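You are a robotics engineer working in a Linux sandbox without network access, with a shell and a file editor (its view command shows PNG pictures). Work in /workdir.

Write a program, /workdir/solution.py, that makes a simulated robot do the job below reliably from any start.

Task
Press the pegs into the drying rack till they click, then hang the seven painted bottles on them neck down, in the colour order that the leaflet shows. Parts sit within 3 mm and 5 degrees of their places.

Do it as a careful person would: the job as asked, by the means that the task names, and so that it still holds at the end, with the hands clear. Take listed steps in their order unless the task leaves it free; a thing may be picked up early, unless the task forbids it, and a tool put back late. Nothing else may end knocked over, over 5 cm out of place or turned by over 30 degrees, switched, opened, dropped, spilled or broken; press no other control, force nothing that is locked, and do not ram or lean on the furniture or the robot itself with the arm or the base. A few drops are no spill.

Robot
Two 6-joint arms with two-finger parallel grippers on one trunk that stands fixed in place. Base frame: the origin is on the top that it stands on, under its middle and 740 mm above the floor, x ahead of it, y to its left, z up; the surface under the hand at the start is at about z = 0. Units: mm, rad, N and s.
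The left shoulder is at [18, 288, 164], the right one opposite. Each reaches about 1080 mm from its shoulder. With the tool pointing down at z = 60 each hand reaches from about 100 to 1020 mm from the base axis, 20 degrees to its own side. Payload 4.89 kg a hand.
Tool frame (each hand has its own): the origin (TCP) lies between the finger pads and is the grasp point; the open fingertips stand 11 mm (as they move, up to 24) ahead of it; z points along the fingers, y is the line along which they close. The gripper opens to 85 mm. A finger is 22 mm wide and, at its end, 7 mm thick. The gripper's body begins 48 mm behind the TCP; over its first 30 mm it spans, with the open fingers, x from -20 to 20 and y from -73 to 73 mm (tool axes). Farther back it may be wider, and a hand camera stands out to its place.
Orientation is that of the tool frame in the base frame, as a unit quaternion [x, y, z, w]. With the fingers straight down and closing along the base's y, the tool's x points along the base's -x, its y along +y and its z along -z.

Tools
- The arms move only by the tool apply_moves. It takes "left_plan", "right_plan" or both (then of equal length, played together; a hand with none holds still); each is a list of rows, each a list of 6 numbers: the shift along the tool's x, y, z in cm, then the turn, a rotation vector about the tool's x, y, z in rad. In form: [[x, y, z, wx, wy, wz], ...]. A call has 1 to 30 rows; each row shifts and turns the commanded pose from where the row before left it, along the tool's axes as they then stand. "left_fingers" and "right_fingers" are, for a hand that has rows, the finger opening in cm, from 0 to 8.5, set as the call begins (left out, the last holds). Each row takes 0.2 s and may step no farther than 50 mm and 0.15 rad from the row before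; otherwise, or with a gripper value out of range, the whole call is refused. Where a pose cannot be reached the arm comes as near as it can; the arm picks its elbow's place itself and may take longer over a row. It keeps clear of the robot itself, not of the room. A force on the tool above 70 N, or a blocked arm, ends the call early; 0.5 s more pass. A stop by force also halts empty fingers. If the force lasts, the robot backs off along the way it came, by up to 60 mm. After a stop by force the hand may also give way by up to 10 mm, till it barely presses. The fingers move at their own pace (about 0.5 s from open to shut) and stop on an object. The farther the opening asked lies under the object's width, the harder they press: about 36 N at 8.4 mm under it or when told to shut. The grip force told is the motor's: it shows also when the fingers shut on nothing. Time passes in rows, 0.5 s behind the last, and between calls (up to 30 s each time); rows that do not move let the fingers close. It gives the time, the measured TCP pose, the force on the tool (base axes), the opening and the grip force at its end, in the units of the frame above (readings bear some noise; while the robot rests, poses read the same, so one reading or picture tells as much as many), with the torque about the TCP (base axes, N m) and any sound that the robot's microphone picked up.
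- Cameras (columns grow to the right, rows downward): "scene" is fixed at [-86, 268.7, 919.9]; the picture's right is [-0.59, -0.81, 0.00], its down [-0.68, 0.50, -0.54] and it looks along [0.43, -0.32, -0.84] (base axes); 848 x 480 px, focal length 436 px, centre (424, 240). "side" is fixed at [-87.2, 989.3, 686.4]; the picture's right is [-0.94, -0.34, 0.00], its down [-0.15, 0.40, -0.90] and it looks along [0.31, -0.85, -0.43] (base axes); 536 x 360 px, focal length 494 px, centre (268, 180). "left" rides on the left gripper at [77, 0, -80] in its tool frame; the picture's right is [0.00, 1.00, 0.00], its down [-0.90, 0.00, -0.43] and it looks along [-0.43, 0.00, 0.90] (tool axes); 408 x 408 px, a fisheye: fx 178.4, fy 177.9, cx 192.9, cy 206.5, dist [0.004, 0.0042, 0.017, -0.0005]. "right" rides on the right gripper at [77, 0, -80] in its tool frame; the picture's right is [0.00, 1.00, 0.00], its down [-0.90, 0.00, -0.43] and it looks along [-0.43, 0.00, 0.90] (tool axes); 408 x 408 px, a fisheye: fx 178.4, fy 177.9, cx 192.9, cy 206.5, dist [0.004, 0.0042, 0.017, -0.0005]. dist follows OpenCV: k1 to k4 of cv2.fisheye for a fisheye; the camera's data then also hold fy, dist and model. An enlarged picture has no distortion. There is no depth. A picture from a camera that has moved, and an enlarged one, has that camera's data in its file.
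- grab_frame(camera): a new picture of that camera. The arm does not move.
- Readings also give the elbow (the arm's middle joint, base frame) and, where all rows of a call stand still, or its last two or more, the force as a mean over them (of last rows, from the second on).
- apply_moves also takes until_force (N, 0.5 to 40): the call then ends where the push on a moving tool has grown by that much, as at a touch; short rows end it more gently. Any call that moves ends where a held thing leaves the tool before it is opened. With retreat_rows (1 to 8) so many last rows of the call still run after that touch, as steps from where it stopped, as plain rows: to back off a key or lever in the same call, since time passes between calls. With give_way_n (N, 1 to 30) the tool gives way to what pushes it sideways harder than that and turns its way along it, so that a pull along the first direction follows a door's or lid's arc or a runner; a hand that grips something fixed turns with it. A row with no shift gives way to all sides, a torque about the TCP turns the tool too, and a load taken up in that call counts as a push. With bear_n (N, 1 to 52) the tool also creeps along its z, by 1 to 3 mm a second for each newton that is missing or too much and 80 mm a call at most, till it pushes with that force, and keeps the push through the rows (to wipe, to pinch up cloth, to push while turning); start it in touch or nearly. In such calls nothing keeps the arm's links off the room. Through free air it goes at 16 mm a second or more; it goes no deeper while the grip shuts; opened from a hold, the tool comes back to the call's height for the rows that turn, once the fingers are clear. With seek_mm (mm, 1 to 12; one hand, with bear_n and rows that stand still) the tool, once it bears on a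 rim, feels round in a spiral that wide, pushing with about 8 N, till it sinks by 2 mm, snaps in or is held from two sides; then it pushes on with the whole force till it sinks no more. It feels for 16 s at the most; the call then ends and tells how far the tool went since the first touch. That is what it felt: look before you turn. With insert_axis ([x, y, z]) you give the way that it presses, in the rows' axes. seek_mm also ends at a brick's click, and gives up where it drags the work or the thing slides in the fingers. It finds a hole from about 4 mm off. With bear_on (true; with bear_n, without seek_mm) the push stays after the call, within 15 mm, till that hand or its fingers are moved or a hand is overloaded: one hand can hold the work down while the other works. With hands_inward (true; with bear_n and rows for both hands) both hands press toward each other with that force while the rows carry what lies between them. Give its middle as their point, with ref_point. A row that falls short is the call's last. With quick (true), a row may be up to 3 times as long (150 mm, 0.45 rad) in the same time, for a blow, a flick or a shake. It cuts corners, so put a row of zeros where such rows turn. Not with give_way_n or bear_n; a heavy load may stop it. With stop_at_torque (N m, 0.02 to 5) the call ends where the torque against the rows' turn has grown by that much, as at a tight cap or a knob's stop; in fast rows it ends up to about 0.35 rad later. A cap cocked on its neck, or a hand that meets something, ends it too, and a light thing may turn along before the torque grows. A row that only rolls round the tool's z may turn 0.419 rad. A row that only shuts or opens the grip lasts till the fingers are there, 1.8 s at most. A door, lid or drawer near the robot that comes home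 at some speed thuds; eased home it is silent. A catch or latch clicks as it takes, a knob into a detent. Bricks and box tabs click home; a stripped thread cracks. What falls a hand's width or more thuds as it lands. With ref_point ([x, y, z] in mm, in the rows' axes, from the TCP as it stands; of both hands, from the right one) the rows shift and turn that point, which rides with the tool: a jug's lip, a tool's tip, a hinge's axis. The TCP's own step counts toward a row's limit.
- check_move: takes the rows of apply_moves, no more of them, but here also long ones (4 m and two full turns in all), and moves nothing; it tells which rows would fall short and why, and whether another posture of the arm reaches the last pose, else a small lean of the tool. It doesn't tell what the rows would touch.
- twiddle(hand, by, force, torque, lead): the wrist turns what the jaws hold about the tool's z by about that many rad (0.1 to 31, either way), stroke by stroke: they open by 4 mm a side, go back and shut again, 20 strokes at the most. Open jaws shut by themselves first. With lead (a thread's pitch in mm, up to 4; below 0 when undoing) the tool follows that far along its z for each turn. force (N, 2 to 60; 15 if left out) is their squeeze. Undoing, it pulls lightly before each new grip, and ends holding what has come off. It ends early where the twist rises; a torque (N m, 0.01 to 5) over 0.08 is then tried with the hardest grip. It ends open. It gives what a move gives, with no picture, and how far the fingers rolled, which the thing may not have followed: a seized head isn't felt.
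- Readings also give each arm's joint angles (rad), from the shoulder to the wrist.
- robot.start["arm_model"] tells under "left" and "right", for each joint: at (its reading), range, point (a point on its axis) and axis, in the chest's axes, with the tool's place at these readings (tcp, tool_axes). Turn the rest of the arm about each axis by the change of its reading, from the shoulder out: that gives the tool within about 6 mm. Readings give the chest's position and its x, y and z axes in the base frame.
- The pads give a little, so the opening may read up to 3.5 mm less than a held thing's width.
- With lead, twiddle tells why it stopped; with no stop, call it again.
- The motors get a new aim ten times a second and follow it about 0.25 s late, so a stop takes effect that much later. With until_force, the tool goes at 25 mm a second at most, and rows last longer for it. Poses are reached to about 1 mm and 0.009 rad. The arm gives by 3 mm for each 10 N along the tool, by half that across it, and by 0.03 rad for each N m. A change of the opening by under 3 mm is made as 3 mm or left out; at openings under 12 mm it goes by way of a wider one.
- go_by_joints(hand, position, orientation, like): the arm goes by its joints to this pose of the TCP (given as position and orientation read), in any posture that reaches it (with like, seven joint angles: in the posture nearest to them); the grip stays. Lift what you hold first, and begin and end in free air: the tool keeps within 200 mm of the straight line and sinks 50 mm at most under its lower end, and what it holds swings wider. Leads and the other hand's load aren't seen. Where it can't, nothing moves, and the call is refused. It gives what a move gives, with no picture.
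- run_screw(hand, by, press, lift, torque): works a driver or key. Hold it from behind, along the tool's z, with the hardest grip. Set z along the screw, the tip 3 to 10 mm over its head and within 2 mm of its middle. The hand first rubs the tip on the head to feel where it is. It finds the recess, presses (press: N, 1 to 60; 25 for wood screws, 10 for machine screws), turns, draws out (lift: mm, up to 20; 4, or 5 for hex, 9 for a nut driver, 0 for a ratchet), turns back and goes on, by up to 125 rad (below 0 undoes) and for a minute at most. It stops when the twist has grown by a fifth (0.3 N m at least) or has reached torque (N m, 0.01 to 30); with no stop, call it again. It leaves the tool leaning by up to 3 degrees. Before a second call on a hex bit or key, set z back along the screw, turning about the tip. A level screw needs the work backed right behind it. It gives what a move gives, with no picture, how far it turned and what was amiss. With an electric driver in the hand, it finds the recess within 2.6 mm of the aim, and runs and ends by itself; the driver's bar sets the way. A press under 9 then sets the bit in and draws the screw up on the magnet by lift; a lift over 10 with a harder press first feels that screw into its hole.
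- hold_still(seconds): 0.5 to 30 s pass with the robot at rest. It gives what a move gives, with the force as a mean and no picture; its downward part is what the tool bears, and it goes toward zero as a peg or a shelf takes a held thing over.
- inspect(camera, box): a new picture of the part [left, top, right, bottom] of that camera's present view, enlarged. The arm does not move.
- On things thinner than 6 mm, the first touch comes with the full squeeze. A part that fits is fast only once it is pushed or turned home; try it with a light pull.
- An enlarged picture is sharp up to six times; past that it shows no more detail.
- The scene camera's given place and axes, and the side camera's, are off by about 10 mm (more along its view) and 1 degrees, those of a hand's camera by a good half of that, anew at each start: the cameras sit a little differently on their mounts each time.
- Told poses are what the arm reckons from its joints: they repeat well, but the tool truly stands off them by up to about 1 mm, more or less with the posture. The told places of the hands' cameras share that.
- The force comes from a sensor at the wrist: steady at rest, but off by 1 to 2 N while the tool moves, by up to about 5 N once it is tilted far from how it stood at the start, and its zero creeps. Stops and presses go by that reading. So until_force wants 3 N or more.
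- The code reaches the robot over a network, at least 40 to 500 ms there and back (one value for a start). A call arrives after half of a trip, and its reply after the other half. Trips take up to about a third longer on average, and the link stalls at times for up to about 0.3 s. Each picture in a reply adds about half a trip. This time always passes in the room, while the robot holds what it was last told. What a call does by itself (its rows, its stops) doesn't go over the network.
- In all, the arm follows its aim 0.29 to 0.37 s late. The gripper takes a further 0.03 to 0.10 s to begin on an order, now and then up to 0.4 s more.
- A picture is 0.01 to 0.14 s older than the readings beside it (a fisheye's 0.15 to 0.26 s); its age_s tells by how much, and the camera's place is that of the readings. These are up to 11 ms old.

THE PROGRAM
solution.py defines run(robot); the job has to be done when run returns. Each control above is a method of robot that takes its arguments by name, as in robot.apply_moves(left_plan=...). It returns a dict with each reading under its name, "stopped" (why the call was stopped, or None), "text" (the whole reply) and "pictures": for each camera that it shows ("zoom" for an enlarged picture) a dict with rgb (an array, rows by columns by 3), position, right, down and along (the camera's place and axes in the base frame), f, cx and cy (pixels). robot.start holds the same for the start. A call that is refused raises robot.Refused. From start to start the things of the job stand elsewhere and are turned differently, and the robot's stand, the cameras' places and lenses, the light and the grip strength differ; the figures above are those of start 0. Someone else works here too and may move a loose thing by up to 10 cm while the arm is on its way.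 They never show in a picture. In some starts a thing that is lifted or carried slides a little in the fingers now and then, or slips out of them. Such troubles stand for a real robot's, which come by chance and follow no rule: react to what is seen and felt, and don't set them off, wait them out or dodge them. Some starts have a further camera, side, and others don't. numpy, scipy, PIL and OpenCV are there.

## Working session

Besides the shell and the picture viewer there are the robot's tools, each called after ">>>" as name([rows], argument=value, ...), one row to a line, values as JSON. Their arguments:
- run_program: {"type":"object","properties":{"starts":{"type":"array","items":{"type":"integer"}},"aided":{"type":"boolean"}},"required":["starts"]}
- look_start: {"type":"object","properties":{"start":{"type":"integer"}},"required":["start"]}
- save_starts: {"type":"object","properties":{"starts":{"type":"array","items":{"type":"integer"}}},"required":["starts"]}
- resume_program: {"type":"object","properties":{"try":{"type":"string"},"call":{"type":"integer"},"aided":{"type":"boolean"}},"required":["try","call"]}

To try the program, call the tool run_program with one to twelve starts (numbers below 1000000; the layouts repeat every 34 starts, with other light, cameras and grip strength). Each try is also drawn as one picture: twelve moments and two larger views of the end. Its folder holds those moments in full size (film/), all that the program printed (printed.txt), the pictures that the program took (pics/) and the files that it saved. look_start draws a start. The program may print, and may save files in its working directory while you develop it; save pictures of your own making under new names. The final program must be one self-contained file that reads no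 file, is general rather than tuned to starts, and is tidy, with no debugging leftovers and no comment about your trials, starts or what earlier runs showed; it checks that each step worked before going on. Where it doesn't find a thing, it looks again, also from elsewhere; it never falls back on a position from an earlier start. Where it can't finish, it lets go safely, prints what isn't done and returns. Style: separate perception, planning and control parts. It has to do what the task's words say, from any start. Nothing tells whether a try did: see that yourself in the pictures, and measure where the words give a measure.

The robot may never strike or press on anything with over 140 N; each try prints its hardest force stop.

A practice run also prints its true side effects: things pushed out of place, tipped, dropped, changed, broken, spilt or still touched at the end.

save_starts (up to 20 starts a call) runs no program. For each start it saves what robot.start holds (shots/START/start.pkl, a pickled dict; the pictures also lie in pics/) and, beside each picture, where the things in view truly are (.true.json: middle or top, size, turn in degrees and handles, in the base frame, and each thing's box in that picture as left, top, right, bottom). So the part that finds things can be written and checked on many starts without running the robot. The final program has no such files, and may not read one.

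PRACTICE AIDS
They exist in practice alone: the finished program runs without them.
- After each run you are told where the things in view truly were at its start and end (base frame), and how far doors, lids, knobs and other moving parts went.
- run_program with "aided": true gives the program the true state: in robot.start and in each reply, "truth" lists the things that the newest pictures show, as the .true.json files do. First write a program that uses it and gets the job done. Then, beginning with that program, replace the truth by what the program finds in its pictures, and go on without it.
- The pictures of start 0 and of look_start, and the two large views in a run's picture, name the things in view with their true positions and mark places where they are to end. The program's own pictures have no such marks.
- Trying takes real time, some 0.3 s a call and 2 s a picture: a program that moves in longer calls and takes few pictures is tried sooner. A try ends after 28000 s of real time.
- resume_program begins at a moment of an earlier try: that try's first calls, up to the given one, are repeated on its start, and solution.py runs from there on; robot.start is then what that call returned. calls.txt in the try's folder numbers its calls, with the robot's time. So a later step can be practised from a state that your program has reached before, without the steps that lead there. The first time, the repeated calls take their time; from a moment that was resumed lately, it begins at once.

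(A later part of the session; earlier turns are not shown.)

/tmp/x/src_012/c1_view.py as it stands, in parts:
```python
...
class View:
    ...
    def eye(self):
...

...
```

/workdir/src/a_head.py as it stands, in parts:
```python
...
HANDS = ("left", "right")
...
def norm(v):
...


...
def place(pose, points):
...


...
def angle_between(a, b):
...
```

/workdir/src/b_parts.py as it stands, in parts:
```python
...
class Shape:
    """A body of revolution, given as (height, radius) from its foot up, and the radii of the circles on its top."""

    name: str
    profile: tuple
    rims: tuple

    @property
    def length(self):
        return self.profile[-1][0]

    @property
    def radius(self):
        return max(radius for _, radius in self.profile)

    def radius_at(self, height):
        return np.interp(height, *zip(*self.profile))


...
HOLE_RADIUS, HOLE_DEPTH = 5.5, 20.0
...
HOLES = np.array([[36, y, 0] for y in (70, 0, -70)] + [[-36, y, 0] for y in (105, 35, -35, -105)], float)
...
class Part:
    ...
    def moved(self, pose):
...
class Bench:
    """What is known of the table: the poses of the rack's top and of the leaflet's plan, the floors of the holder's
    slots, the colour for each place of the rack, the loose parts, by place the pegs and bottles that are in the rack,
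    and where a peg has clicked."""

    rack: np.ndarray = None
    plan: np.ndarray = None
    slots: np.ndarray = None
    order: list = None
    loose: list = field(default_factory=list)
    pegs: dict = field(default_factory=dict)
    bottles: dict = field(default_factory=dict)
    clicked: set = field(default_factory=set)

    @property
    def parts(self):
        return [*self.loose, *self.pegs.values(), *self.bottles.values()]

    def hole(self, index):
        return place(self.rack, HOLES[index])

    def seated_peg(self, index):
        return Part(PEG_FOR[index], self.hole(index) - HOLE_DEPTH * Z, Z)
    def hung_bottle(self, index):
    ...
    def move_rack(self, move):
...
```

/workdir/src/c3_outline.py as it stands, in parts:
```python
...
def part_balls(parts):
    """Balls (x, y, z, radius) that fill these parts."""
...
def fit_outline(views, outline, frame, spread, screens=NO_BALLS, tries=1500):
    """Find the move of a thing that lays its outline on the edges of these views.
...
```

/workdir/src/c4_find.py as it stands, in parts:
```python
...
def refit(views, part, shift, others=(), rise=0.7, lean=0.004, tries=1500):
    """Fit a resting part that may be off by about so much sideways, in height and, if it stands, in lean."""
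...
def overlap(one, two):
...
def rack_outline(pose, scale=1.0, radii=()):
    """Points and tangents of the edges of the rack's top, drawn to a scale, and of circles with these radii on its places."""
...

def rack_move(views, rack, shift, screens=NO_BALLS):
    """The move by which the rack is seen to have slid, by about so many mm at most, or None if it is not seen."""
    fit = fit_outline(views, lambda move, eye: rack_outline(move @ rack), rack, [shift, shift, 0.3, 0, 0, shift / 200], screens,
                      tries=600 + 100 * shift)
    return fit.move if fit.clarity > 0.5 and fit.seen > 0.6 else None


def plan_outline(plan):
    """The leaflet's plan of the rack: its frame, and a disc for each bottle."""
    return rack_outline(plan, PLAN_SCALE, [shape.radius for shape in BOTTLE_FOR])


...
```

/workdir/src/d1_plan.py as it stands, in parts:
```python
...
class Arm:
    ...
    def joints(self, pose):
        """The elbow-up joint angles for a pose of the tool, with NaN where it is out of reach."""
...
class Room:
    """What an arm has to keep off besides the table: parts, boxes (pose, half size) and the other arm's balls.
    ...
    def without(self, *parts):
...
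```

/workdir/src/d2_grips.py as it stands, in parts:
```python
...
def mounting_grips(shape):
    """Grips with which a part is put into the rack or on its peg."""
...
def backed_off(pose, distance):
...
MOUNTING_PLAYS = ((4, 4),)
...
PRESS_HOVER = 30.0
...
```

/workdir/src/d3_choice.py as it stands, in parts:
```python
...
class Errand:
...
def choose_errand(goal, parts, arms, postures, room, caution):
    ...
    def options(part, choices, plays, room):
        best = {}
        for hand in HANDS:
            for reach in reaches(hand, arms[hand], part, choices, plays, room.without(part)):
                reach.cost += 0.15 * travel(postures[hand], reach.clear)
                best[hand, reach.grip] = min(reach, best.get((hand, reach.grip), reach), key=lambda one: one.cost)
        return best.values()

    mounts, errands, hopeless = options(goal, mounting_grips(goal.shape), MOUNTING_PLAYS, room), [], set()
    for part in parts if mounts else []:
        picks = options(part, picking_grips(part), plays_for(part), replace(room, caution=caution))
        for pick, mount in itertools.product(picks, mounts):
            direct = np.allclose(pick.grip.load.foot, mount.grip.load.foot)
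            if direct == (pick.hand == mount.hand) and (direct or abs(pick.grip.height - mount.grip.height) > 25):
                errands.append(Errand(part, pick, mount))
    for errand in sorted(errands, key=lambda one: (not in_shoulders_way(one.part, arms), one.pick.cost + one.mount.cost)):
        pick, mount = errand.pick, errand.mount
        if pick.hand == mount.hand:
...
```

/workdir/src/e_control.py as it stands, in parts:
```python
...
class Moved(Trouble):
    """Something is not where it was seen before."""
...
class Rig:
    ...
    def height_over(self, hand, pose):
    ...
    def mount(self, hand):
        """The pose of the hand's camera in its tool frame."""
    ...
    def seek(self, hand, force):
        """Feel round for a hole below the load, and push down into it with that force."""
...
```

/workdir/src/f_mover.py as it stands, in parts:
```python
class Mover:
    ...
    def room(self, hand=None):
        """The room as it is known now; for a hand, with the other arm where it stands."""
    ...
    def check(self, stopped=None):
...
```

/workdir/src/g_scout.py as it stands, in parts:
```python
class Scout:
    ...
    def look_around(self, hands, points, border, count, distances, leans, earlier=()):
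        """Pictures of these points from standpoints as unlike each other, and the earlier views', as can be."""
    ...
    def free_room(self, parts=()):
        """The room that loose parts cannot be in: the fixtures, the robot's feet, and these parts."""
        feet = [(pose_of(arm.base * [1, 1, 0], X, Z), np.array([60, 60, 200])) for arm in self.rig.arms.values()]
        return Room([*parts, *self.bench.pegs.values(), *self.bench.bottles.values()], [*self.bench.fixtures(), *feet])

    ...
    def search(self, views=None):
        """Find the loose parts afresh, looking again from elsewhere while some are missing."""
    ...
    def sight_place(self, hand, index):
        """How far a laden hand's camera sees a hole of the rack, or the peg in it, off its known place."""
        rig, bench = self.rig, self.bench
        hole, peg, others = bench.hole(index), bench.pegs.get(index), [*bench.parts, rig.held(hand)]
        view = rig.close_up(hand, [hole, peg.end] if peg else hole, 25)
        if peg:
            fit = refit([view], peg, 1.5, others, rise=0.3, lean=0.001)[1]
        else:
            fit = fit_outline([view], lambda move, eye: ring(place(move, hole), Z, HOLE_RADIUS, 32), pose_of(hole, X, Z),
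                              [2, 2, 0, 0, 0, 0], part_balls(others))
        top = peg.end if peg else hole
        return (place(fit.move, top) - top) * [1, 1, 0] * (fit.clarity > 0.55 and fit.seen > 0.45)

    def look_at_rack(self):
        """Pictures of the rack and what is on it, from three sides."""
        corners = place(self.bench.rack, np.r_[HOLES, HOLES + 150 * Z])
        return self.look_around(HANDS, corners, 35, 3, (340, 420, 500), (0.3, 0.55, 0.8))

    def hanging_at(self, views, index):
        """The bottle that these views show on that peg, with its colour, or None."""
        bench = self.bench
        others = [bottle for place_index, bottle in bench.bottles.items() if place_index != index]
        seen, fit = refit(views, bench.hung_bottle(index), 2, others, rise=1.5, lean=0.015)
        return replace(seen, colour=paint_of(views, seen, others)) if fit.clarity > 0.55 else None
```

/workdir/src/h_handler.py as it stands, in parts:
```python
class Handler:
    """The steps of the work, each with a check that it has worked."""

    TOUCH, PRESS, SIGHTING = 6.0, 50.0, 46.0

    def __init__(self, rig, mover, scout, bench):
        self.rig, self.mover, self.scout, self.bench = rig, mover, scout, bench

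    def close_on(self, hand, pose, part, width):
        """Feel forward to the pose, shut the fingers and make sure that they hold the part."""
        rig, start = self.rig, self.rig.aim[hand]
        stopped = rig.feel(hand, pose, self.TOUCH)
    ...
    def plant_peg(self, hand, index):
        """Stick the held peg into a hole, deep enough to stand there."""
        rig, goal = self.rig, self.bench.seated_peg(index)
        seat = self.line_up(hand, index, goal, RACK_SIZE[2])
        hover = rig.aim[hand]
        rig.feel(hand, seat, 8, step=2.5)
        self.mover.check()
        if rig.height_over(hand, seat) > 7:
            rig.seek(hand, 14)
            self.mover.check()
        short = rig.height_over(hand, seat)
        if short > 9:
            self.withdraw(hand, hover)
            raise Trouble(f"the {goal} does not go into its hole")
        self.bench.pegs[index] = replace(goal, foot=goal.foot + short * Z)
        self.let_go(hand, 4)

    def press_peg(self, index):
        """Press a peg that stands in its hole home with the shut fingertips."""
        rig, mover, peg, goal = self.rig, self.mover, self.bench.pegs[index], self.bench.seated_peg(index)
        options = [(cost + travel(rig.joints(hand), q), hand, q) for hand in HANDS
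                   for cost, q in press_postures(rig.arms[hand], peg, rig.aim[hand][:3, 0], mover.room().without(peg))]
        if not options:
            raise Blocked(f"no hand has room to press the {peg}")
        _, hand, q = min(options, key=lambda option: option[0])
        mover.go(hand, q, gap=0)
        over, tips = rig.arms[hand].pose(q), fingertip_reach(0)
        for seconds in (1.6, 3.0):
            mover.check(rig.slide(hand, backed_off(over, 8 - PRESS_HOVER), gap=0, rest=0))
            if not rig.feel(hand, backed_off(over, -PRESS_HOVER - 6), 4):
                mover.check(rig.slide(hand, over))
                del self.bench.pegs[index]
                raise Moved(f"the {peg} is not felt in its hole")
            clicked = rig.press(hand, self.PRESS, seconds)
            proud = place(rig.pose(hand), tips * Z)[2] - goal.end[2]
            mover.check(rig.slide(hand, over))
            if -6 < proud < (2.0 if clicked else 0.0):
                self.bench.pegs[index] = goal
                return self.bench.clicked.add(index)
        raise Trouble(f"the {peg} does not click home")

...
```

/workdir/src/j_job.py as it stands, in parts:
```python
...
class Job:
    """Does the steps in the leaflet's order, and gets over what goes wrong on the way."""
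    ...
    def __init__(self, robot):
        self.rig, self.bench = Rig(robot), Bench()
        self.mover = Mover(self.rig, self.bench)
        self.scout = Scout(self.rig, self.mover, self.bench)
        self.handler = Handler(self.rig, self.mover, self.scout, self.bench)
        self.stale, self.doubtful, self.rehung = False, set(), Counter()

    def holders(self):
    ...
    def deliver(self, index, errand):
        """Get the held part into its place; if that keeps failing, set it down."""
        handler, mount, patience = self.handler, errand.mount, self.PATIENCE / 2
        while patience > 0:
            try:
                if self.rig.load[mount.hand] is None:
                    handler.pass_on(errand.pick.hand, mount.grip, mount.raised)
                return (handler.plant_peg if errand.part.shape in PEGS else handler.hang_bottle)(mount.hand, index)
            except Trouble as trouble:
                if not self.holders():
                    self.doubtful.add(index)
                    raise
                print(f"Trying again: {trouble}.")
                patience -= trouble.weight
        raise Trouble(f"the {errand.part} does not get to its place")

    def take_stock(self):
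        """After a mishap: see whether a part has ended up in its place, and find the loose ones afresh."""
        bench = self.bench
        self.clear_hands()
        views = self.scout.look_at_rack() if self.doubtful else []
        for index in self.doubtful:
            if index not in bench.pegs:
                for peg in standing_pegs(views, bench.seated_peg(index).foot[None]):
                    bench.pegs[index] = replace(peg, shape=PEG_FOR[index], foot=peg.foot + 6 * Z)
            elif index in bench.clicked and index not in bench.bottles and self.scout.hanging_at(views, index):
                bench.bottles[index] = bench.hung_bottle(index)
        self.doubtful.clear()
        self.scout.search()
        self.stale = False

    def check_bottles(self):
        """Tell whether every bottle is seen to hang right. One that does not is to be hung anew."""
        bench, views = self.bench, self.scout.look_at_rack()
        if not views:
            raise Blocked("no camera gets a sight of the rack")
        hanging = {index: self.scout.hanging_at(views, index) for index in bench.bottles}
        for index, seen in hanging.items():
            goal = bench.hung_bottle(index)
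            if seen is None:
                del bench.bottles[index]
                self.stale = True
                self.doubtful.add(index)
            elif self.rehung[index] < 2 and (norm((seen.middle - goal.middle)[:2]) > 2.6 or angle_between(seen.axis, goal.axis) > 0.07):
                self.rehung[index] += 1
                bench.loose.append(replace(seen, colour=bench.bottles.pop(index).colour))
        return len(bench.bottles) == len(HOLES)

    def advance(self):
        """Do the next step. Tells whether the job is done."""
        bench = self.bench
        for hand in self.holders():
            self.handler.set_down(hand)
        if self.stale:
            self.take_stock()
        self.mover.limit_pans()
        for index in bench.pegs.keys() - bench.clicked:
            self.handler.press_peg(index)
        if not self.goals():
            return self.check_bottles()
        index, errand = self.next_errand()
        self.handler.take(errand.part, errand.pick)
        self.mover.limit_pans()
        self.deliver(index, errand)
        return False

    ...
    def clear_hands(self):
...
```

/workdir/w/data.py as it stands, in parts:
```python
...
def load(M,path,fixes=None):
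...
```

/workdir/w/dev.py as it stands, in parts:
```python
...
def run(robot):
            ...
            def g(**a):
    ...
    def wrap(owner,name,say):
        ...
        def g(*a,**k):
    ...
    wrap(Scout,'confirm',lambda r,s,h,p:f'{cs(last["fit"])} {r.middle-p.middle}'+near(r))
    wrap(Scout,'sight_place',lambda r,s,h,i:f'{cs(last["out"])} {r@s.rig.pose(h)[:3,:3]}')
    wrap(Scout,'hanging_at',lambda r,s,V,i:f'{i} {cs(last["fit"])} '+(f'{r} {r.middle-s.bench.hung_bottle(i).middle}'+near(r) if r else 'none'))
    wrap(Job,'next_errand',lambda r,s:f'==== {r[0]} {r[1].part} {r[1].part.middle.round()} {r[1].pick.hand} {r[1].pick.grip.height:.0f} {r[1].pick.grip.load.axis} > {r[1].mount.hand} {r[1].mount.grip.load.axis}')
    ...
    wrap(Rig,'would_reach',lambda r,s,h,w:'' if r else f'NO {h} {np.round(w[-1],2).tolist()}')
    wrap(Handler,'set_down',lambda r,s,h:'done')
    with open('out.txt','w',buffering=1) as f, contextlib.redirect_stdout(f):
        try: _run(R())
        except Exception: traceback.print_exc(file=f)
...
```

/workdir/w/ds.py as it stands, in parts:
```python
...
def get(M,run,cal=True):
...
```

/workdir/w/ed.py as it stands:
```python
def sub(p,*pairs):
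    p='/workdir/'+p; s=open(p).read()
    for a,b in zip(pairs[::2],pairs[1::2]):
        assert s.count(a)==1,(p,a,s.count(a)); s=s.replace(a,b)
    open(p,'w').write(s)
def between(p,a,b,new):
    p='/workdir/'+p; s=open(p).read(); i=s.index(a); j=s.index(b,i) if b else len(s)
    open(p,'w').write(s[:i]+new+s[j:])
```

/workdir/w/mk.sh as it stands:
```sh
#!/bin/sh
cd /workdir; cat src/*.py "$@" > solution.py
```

```bash
cd /workdir/w; python - <<'E'
from ed import *
between('src/c4_find.py','def rack_move(','def plan_outline(','''def rack_move(views, rack, contents):
    """The move by which the rack, with these parts in it, is seen to have slid, or None if it is not seen."""
    move = np.eye(4)
    for shift, screens in ((50, []), (2, contents)):
        fit = fit_outline(views, lambda step, eye: rack_outline(step @ move @ rack), move @ rack, [shift, shift, 0.3, 0, 0, shift / 200],
                          part_balls([part.moved(move) for part in screens]), tries=600 + 100 * shift)
        move = fit.move @ move
    return move if fit.clarity > 0.7 and fit.seen > 0.6 else None


''')
between('src/g_scout.py','    def look_at_rack(self):',None,'''    def look_at_rack(self):
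        """Pictures of the rack and what is on it from three sides, by which its pose is brought up to date."""
        bench, hands = self.bench, [hand for hand in HANDS if self.rig.load[hand] is None]
        for border in (35, 130):
            corners = place(bench.rack, np.r_[HOLES, HOLES + 150 * Z])
            views = self.look_around(hands, corners, border, 3, (340, 420, 500), (0.3, 0.55, 0.8))
            move = rack_move(views, bench.rack, bench.mounted)
            if move is not None:
                bench.move_rack(move)
                break
        return views

    def hanging_at(self, views, index):
        """The bottle that these views show on that peg, or None."""
        bench = self.bench
        others = [bottle for place_index, bottle in bench.bottles.items() if place_index != index]
        seen, fit = refit(views, bench.hung_bottle(index), 2, others, rise=1.5, lean=0.015)
        return seen if fit.clarity > 0.5 else None
''')
sub('src/g_scout.py',
'''        top = peg.end if peg else hole
''','''        if fit.clarity < 0.35 and fit.seen > 0.7:
            rig.arms[hand].failed.append(rig.joints(hand))
            raise Moved(f"the {peg or 'hole'} is not seen in its place")
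        top = peg.end if peg else hole
''',
'Room([*parts, *self.bench.pegs.values(), *self.bench.bottles.values()], ','Room([*parts, *self.bench.mounted], ')
sub('src/b_parts.py','''    @property
    def parts(self):
        return [*self.loose, *self.pegs.values(), *self.bottles.values()]
''','''    @property
    def mounted(self):
        return [*self.pegs.values(), *self.bottles.values()]

    @property
    def parts(self):
        return self.loose + self.mounted
''')
sub('src/h_handler.py',
'''        if rig.height_over(hand, seat) > 7:
            rig.seek(hand, 14)
            self.mover.check()
        short = rig.height_over(hand, seat)
        if short > 9:''','''        if rig.height_over(hand, seat) > self.SHALLOW:
            rig.seek(hand, 14)
            self.mover.check()
        short = rig.height_over(hand, seat)
        if short > self.SHALLOW:''',
'''        self.bench.pegs[index] = replace(goal, foot=goal.foot + short * Z)''','''        self.bench.pegs[index] = replace(goal, foot=goal.foot + max(short, 4) * Z)''',
'TOUCH, PRESS, SIGHTING = 6.0, 50.0, 46.0','TOUCH, PRESS = 6.0, 50.0\n    SIGHTING, SHALLOW = 46.0, HOLE_DEPTH - 6',
'for seconds in (1.6, 3.0):','for seconds, silent in ((1.6, 0.5), (3.0, 2.0)):',
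'(2.0 if clicked else 0.0)','(2.0 if clicked else silent)',
'backed_off(over, -PRESS_HOVER - 6), 4)','backed_off(over, -PRESS_HOVER - 6 - (peg.end - goal.end)[2]), 4)',
'''                del self.bench.pegs[index]
''','''                del self.bench.pegs[index]
                self.bench.doubtful.add(index)
''')
sub('src/b_parts.py','''    clicked: set = field(default_factory=set)
''','''    clicked: set = field(default_factory=set)
    doubtful: set = field(default_factory=set)
''','''    and where a peg has clicked."""''','''    the places where a peg has clicked, and those at which it is in doubt what is there."""''')
sub('src/d3_choice.py','''    mounts, errands, hopeless = options(goal, mounting_grips(goal.shape), MOUNTING_PLAYS, room), [], set()
''','''    emptied = room.without(*[part for part in parts if overlap(part, goal)])
    mounts, errands, hopeless = options(goal, mounting_grips(goal.shape), MOUNTING_PLAYS, emptied), [], set()
''')
sub('src/j_job.py','self.stale, self.doubtful, self.rehung = False, set(), Counter()','self.stale, self.rehung = False, Counter()',
'''                if not self.holders():
                    self.doubtful.add(index)
                    raise
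                print(f"Trying again: {trouble}.")
                patience -= trouble.weight
''','''                if not self.holders():
                    self.bench.doubtful.add(index)
                    raise
                print(f"Trying again: {trouble}.")
                patience -= trouble.weight
                if not isinstance(trouble, Blocked):
                    self.clear_hands()
                    self.scout.look_at_rack()
''',
'''        views = self.scout.look_at_rack() if self.doubtful else []
        for index in self.doubtful:''','''        views = self.scout.look_at_rack()
        for index in bench.doubtful:''',
'        self.doubtful.clear()','        bench.doubtful.clear()')
between('src/j_job.py','        hanging = {index:','    def advance(self):','''        hanging = {index: self.scout.hanging_at(views, index) for index in bench.bottles}
        for index, seen in hanging.items():
            if seen is None:
                del bench.bottles[index]
                bench.doubtful.add(index)
                self.stale = True
        for index, seen in () if self.stale else hanging.items():
            goal = bench.hung_bottle(index)
            if not self.rehung[index] and (norm((seen.middle - goal.middle)[:2]) > 3 or angle_between(seen.axis, goal.axis) > 0.08):
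                self.rehung[index] += 1
                bench.loose.append(seen)
                del bench.bottles[index]
                bench.doubtful.add(index)
                break
        return len(bench.bottles) == len(HOLES)

''')
sub('w/dev.py',"    wrap(Handler,'set_down'","    wrap(G,'rack_move',lambda r,V,rack,c:f'{cs(last[\"out\"])} '+('none' if r is None else f'{(r@rack)[:3,3]} by {(r@rack-rack)[:3,3]}'))\n    wrap(Handler,'set_down'")
E
cat t9.py; cat fake.py; ls h*.py
```

```text
# kinematic run of the real Job with perception replaced by the truth
import sys,time,io,contextlib,os
from ds import *
from fake import Fake
from truth import things
for n in map(int,sys.argv[1:]):
    M=build(); th=things(n); P=truth_parts(M,th); rack=true_rack(M,th)
    pegs=sorted([p for p in P if p.shape in M.PEGS],key=lambda p:p.foot[1]); bc=np.mean([p.middle for p in pegs],0)-[110,0,0]
    bot=[p for p in P if p.shape in M.BOTTLES]
    for p in bot:
        if p.lying and p.axis@(p.middle-bc)<0: p.foot,p.axis=p.end,-p.axis
    order='black pink black pink white blue pink'.split(); rnd=np.random.default_rng(n)
    for sh,cols in ((M.CORDIAL,order[:3]),(M.MINI,order[3:])):
        for p,c in zip([p for p in bot if p.shape is sh],rnd.permutation(cols)): p.colour=str(c)
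    L=([t for t in th if 'leaflet' in t['name'] and 'drying' in t['name']]+[dict(centre=[rack[0,3]+335,rack[1,3]-90,133],yaw=-90)])[0]
    f=M.heading(np.radians(L['yaw']+90)); left=np.cross(M.Z,f); up=np.cos(0.54)*M.Z+np.sin(0.54)*f
    plan=M.pose_of(np.array(L['centre'])*[1,1,0]-96*f+64.5*up-126*left,up,np.cross(up,left))
    M.find_rack=lambda v:rack; M.bottle_guesses=lambda v,r:list(bot); M.rack_tint=lambda v,r:np.zeros(3); cal=[]
    def calibrate(V,r,t): cal.append(len(V)); return rack,dict(left=9,right=9)
    M.calibrate=calibrate; M.find_holder=lambda v,r:np.array([p.foot for p in pegs]); M.standing_pegs=lambda v,s:list(pegs); M.find_plan=lambda v,s:plan
    M.read_plan=lambda *a:order; M.find_bottles=lambda v,r:list(bot)
    S=M.Scout; S.second_look=lambda s,v,p:p; S.confirm=lambda s,h,p:(pegs.remove(p) if p in pegs else bot.remove(p)) or p; S.measure_load=lambda *a,**k:None; S.sight_place=lambda *a:np.zeros(3); S.hanging_at=lambda s,v,i:s.bench.hung_bottle(i)
    la=S.look_around; looks=[]
    def look(s,*a): r=la(s,*a); looks.append(len(r)); return r
    S.look_around=look
    if os.environ.get('HOOK'): exec(open(os.environ['HOOK']).read())
    t=time.time(); fk=Fake(n,M); o=io.StringIO()
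    with contextlib.redirect_stdout(o):
        try: M.run(fk)
        except Exception as e: print('CRASH',repr(e))
    print(n,round(fk.st['time']),fk.calls,round(time.time()-t),looks,o.getvalue().replace('All pegs are pressed home and all bottles hang.\n','OK')[:500].replace('\n',' | '),flush=True)
"""kinematic stand-in for the robot, to try planning offline"""
import sys,copy; sys.path.insert(0,'/workdir/w')
import numpy as np
from truth import start,things
class Fake:
    class Refused(Exception): pass
    def __init__(s,n,M):
        s.M=M; s.n=n; s.start=start(n); s.start['truth']=things(n); s.st={k:v for k,v in s.start.items() if k not in('pictures',)}
        s.arms={h:M.Arm(s.start['arm_model'][h],np.array(s.start['chest position'])) for h in M.HANDS}; s.calls=0
        s.T={h:s.arms[h].pose(np.array(s.st[h+'_joint angles'])[M.Arm.MOVING]) for h in M.HANDS}
        s.mount={h:np.linalg.inv(s.T[h])@M.View(s.start['pictures'][h],h,M.Trim(),None).told for h in M.HANDS}
    def setq(s,h,q):
        s.T[h]=T=s.arms[h].pose(q); s.st[h+'_joint angles']=list(np.insert(q,2,0)); s.st[h+'_position']=list(T[:3,3]); s.st[h+'_orientation']=list(s.M.Rotation.from_matrix(T[:3,:3]).as_quat())
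    def apply_moves(s,**k):
        s.calls+=1
        for h in s.M.HANDS:
            if h+'_plan' in k:
                rows=k[h+'_plan']; assert 1<=len(rows)<=30,len(rows); T=s.T[h]
                for r in rows:
                    r=np.array(r); assert np.linalg.norm(r[:3])<=5 and np.linalg.norm(r[3:])<=0.15,r
                    T=T@s.M.pose_from_vector(r*[10,10,10,1,1,1])
                if np.abs(rows).max()>1e-9: s.setq(h,s.arms[h].joints(T))
                s.st['time']+=0.2*len(rows)+0.7
                if h+'_fingers' in k:
                    g=k[h+'_fingers']*10
                    if g==0 and len(rows)==3: g=sys._getframe(3).f_locals.get('width',0)
                    s.st[h+'_finger_gap']=g
        s.st['text']='heard: snap' if 'bear_n' in k else '';s.st['stopped']=None
        if 'until_force' in k and sys._getframe(3).f_code.co_name in('press_peg','hang_bottle'):
            h=[h for h in s.M.HANDS if h+"_plan" in k][0]; back=8 if sys._getframe(3).f_code.co_name=='hang_bottle' else 6
            s.setq(h,s.arms[h].joints(s.M.shifted(s.T[h],back*s.M.Z))); s.st['stopped']='touch'
        if 0: pass
        return dict(s.st)
    def go_by_joints(s,hand,position,orientation,like):
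        s.setq(hand,np.array(like)[s.M.Arm.MOVING]); s.st['time']+=1.5; return dict(s.st)
    def pic(s,h):
        p=dict(s.start['pictures'][h]); C=s.T[h]@s.mount[h]; p['right'],p['down'],p['along'],p['position']=C[:3].T; return p
    def grab_frame(s,camera): return dict(pictures={camera:s.pic(camera)})
    def inspect(s,camera,box): return dict(pictures={'zoom':s.pic(camera)})
    def check_move(s,**k): return dict(text='every row is in reach')
h1.py
h2.py
h3.py
h4.py
h5.py
```

```bash
cd /workdir/w; python - <<'E'
from ed import *
sub('w/fake.py',"=='hang_bottle' else 6","=='hang_bottle' else 6+(sys._getframe(3).f_locals['peg'].end-sys._getframe(3).f_locals['goal'].end)[2]")
sub('w/t9.py',"M.read_plan=lambda *a:order;","M.rack_move=lambda *a:np.eye(4); M.read_plan=lambda *a:order;","else bot.remove(p))","else bot.remove(p) if p in bot else None)")
E
cat > h6.py <<'E'
cnt={}
def ha(s,v,i):
    cnt[i]=cnt.get(i,0)+1; g=s.bench.hung_bottle(i)
    if i in(1,4,6) and not fk_re.get(i): return M.replace(g,foot=g.foot+[3.5,0,0])
    return g
fk_re={}; S.hanging_at=ha
ne=M.Job.next_errand
def nxt(s):
    r=ne(s)
    if cnt: print('rehang',r[0],r[1].pick.hand,r[1].mount.hand); fk_re[r[0]]=1
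    return r
M.Job.next_errand=nxt
E
(HOOK=h6.py python t9.py 0 4 & HOOK=h6.py python t9.py 21 12; wait)
```

```text
21 238 104 3 [5, 5] Setback: the long peg does not click home. | Setback: the long peg does not click home. | Setback: the long peg does not click home. | Setback: the long peg does not click home. | Setback: the long peg does not click home. | Setback: the long peg does not click home. | Setback: the long peg does not click home. | Setback: the long peg does not click home. | Stopping: there were too many setbacks in a row. | Not done: the long peg for place 1 is not pressed home; the long peg for place 2 is not pressed home; the l
0 230 103 3 [5, 5] Setback: the long peg does not click home. | Setback: the long peg does not click home. | Setback: the long peg does not click home. | Setback: the long peg does not click home. | Setback: the long peg does not click home. | Setback: the long peg does not click home. | Setback: the long peg does not click home. | Setback: the long peg does not click home. | Stopping: there were too many setbacks in a row. | Not done: the long peg for place 1 is not pressed home; the long peg for place 2 is not pressed home; the l
12 235 104 3 [5, 5] Setback: the long peg does not click home. | Setback: the long peg does not click home. | Setback: the long peg does not click home. | Setback: the long peg does not click home. | Setback: the long peg does not click home. | Setback: the long peg does not click home. | Setback: the long peg does not click home. | Setback: the long peg does not click home. | Stopping: there were too many setbacks in a row. | Not done: the long peg for place 1 is not pressed home; the long peg for place 2 is not pressed home; the l
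4 237 105 3 [5, 5] Setback: the long peg does not click home. | Setback: the long peg does not click home. | Setback: the long peg does not click home. | Setback: the long peg does not click home. | Setback: the long peg does not click home. | Setback: the long peg does not click home. | Setback: the long peg does not click home. | Setback: the long peg does not click home. | Stopping: there were too many setbacks in a row. | Not done: the long peg for place 1 is not pressed home; the long peg for place 2 is not pressed home; the l
```

```bash
cd /workdir/w; python - <<'E'
from ed import *
sub('w/fake.py',"=='hang_bottle' else 6+(sys._getframe(3).f_locals['peg'].end-sys._getframe(3).f_locals['goal'].end)[2]","=='hang_bottle' else 6")
E
(HOOK=h6.py python t9.py 0 4 & HOOK=h6.py python t9.py 21 12; wait)
```

```text
21 829 316 27 [5, 5, 3, 3, 3, 3] rehang 1 left left | rehang 4 left left | rehang 6 left left | OK
0 869 327 44 [5, 5, 3, 3, 3, 3] rehang 1 right right | rehang 6 left left | rehang 4 right right | OK
12 857 323 33 [5, 5, 3, 3, 3, 3] rehang 1 left left | rehang 6 right right | rehang 4 right right | OK
4 843 322 38 [5, 5, 3, 3, 3, 3] rehang 1 right right | rehang 6 left left | rehang 4 left left | OK
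```

```bash
cd /workdir; w/mk.sh w/dev.py; python -c "import solution"; cat > w/rep.py <<'E'
# truth-based report on runs
import sys,glob,pickle,re,numpy as np
for d in sorted(sum([glob.glob(f'/workdir/runs/{a}*') for a in sys.argv[1:]],[])):
    L=open(d+'/out.txt').read().split('\n')
    c=lambda k:[float(m.group(1)) for l in L if k in l for m in [re.search(r' c(\d\.\d+)/(?!0\.0)',l)] if m]
    hang=[l for l in L if 'hanging_at' in l][-7:]
    off=[np.hypot(*map(float,re.findall(r'-?\d+\.\d*',l.split('[')[1])[:2])) for l in hang if '[' in l]
    print(d.split('/')[-1],'minc',*[f'{k[:4]} {min(c(k),default=0):.2f}' for k in('confirm','fit_load','sight_place','hanging_at','rack_move')],f'maxoff {max(off,default=-1):.1f}','seek',sum(' seek ' in l for l in L),'NO',sum('would_reach' in l for l in L),'|',' '.join(l[:90] for l in L if l and not l[0].isdigit())[-330:].replace('All pegs are pressed home and all bottles hang.','OK'))
E
```

```text
(no output)
```

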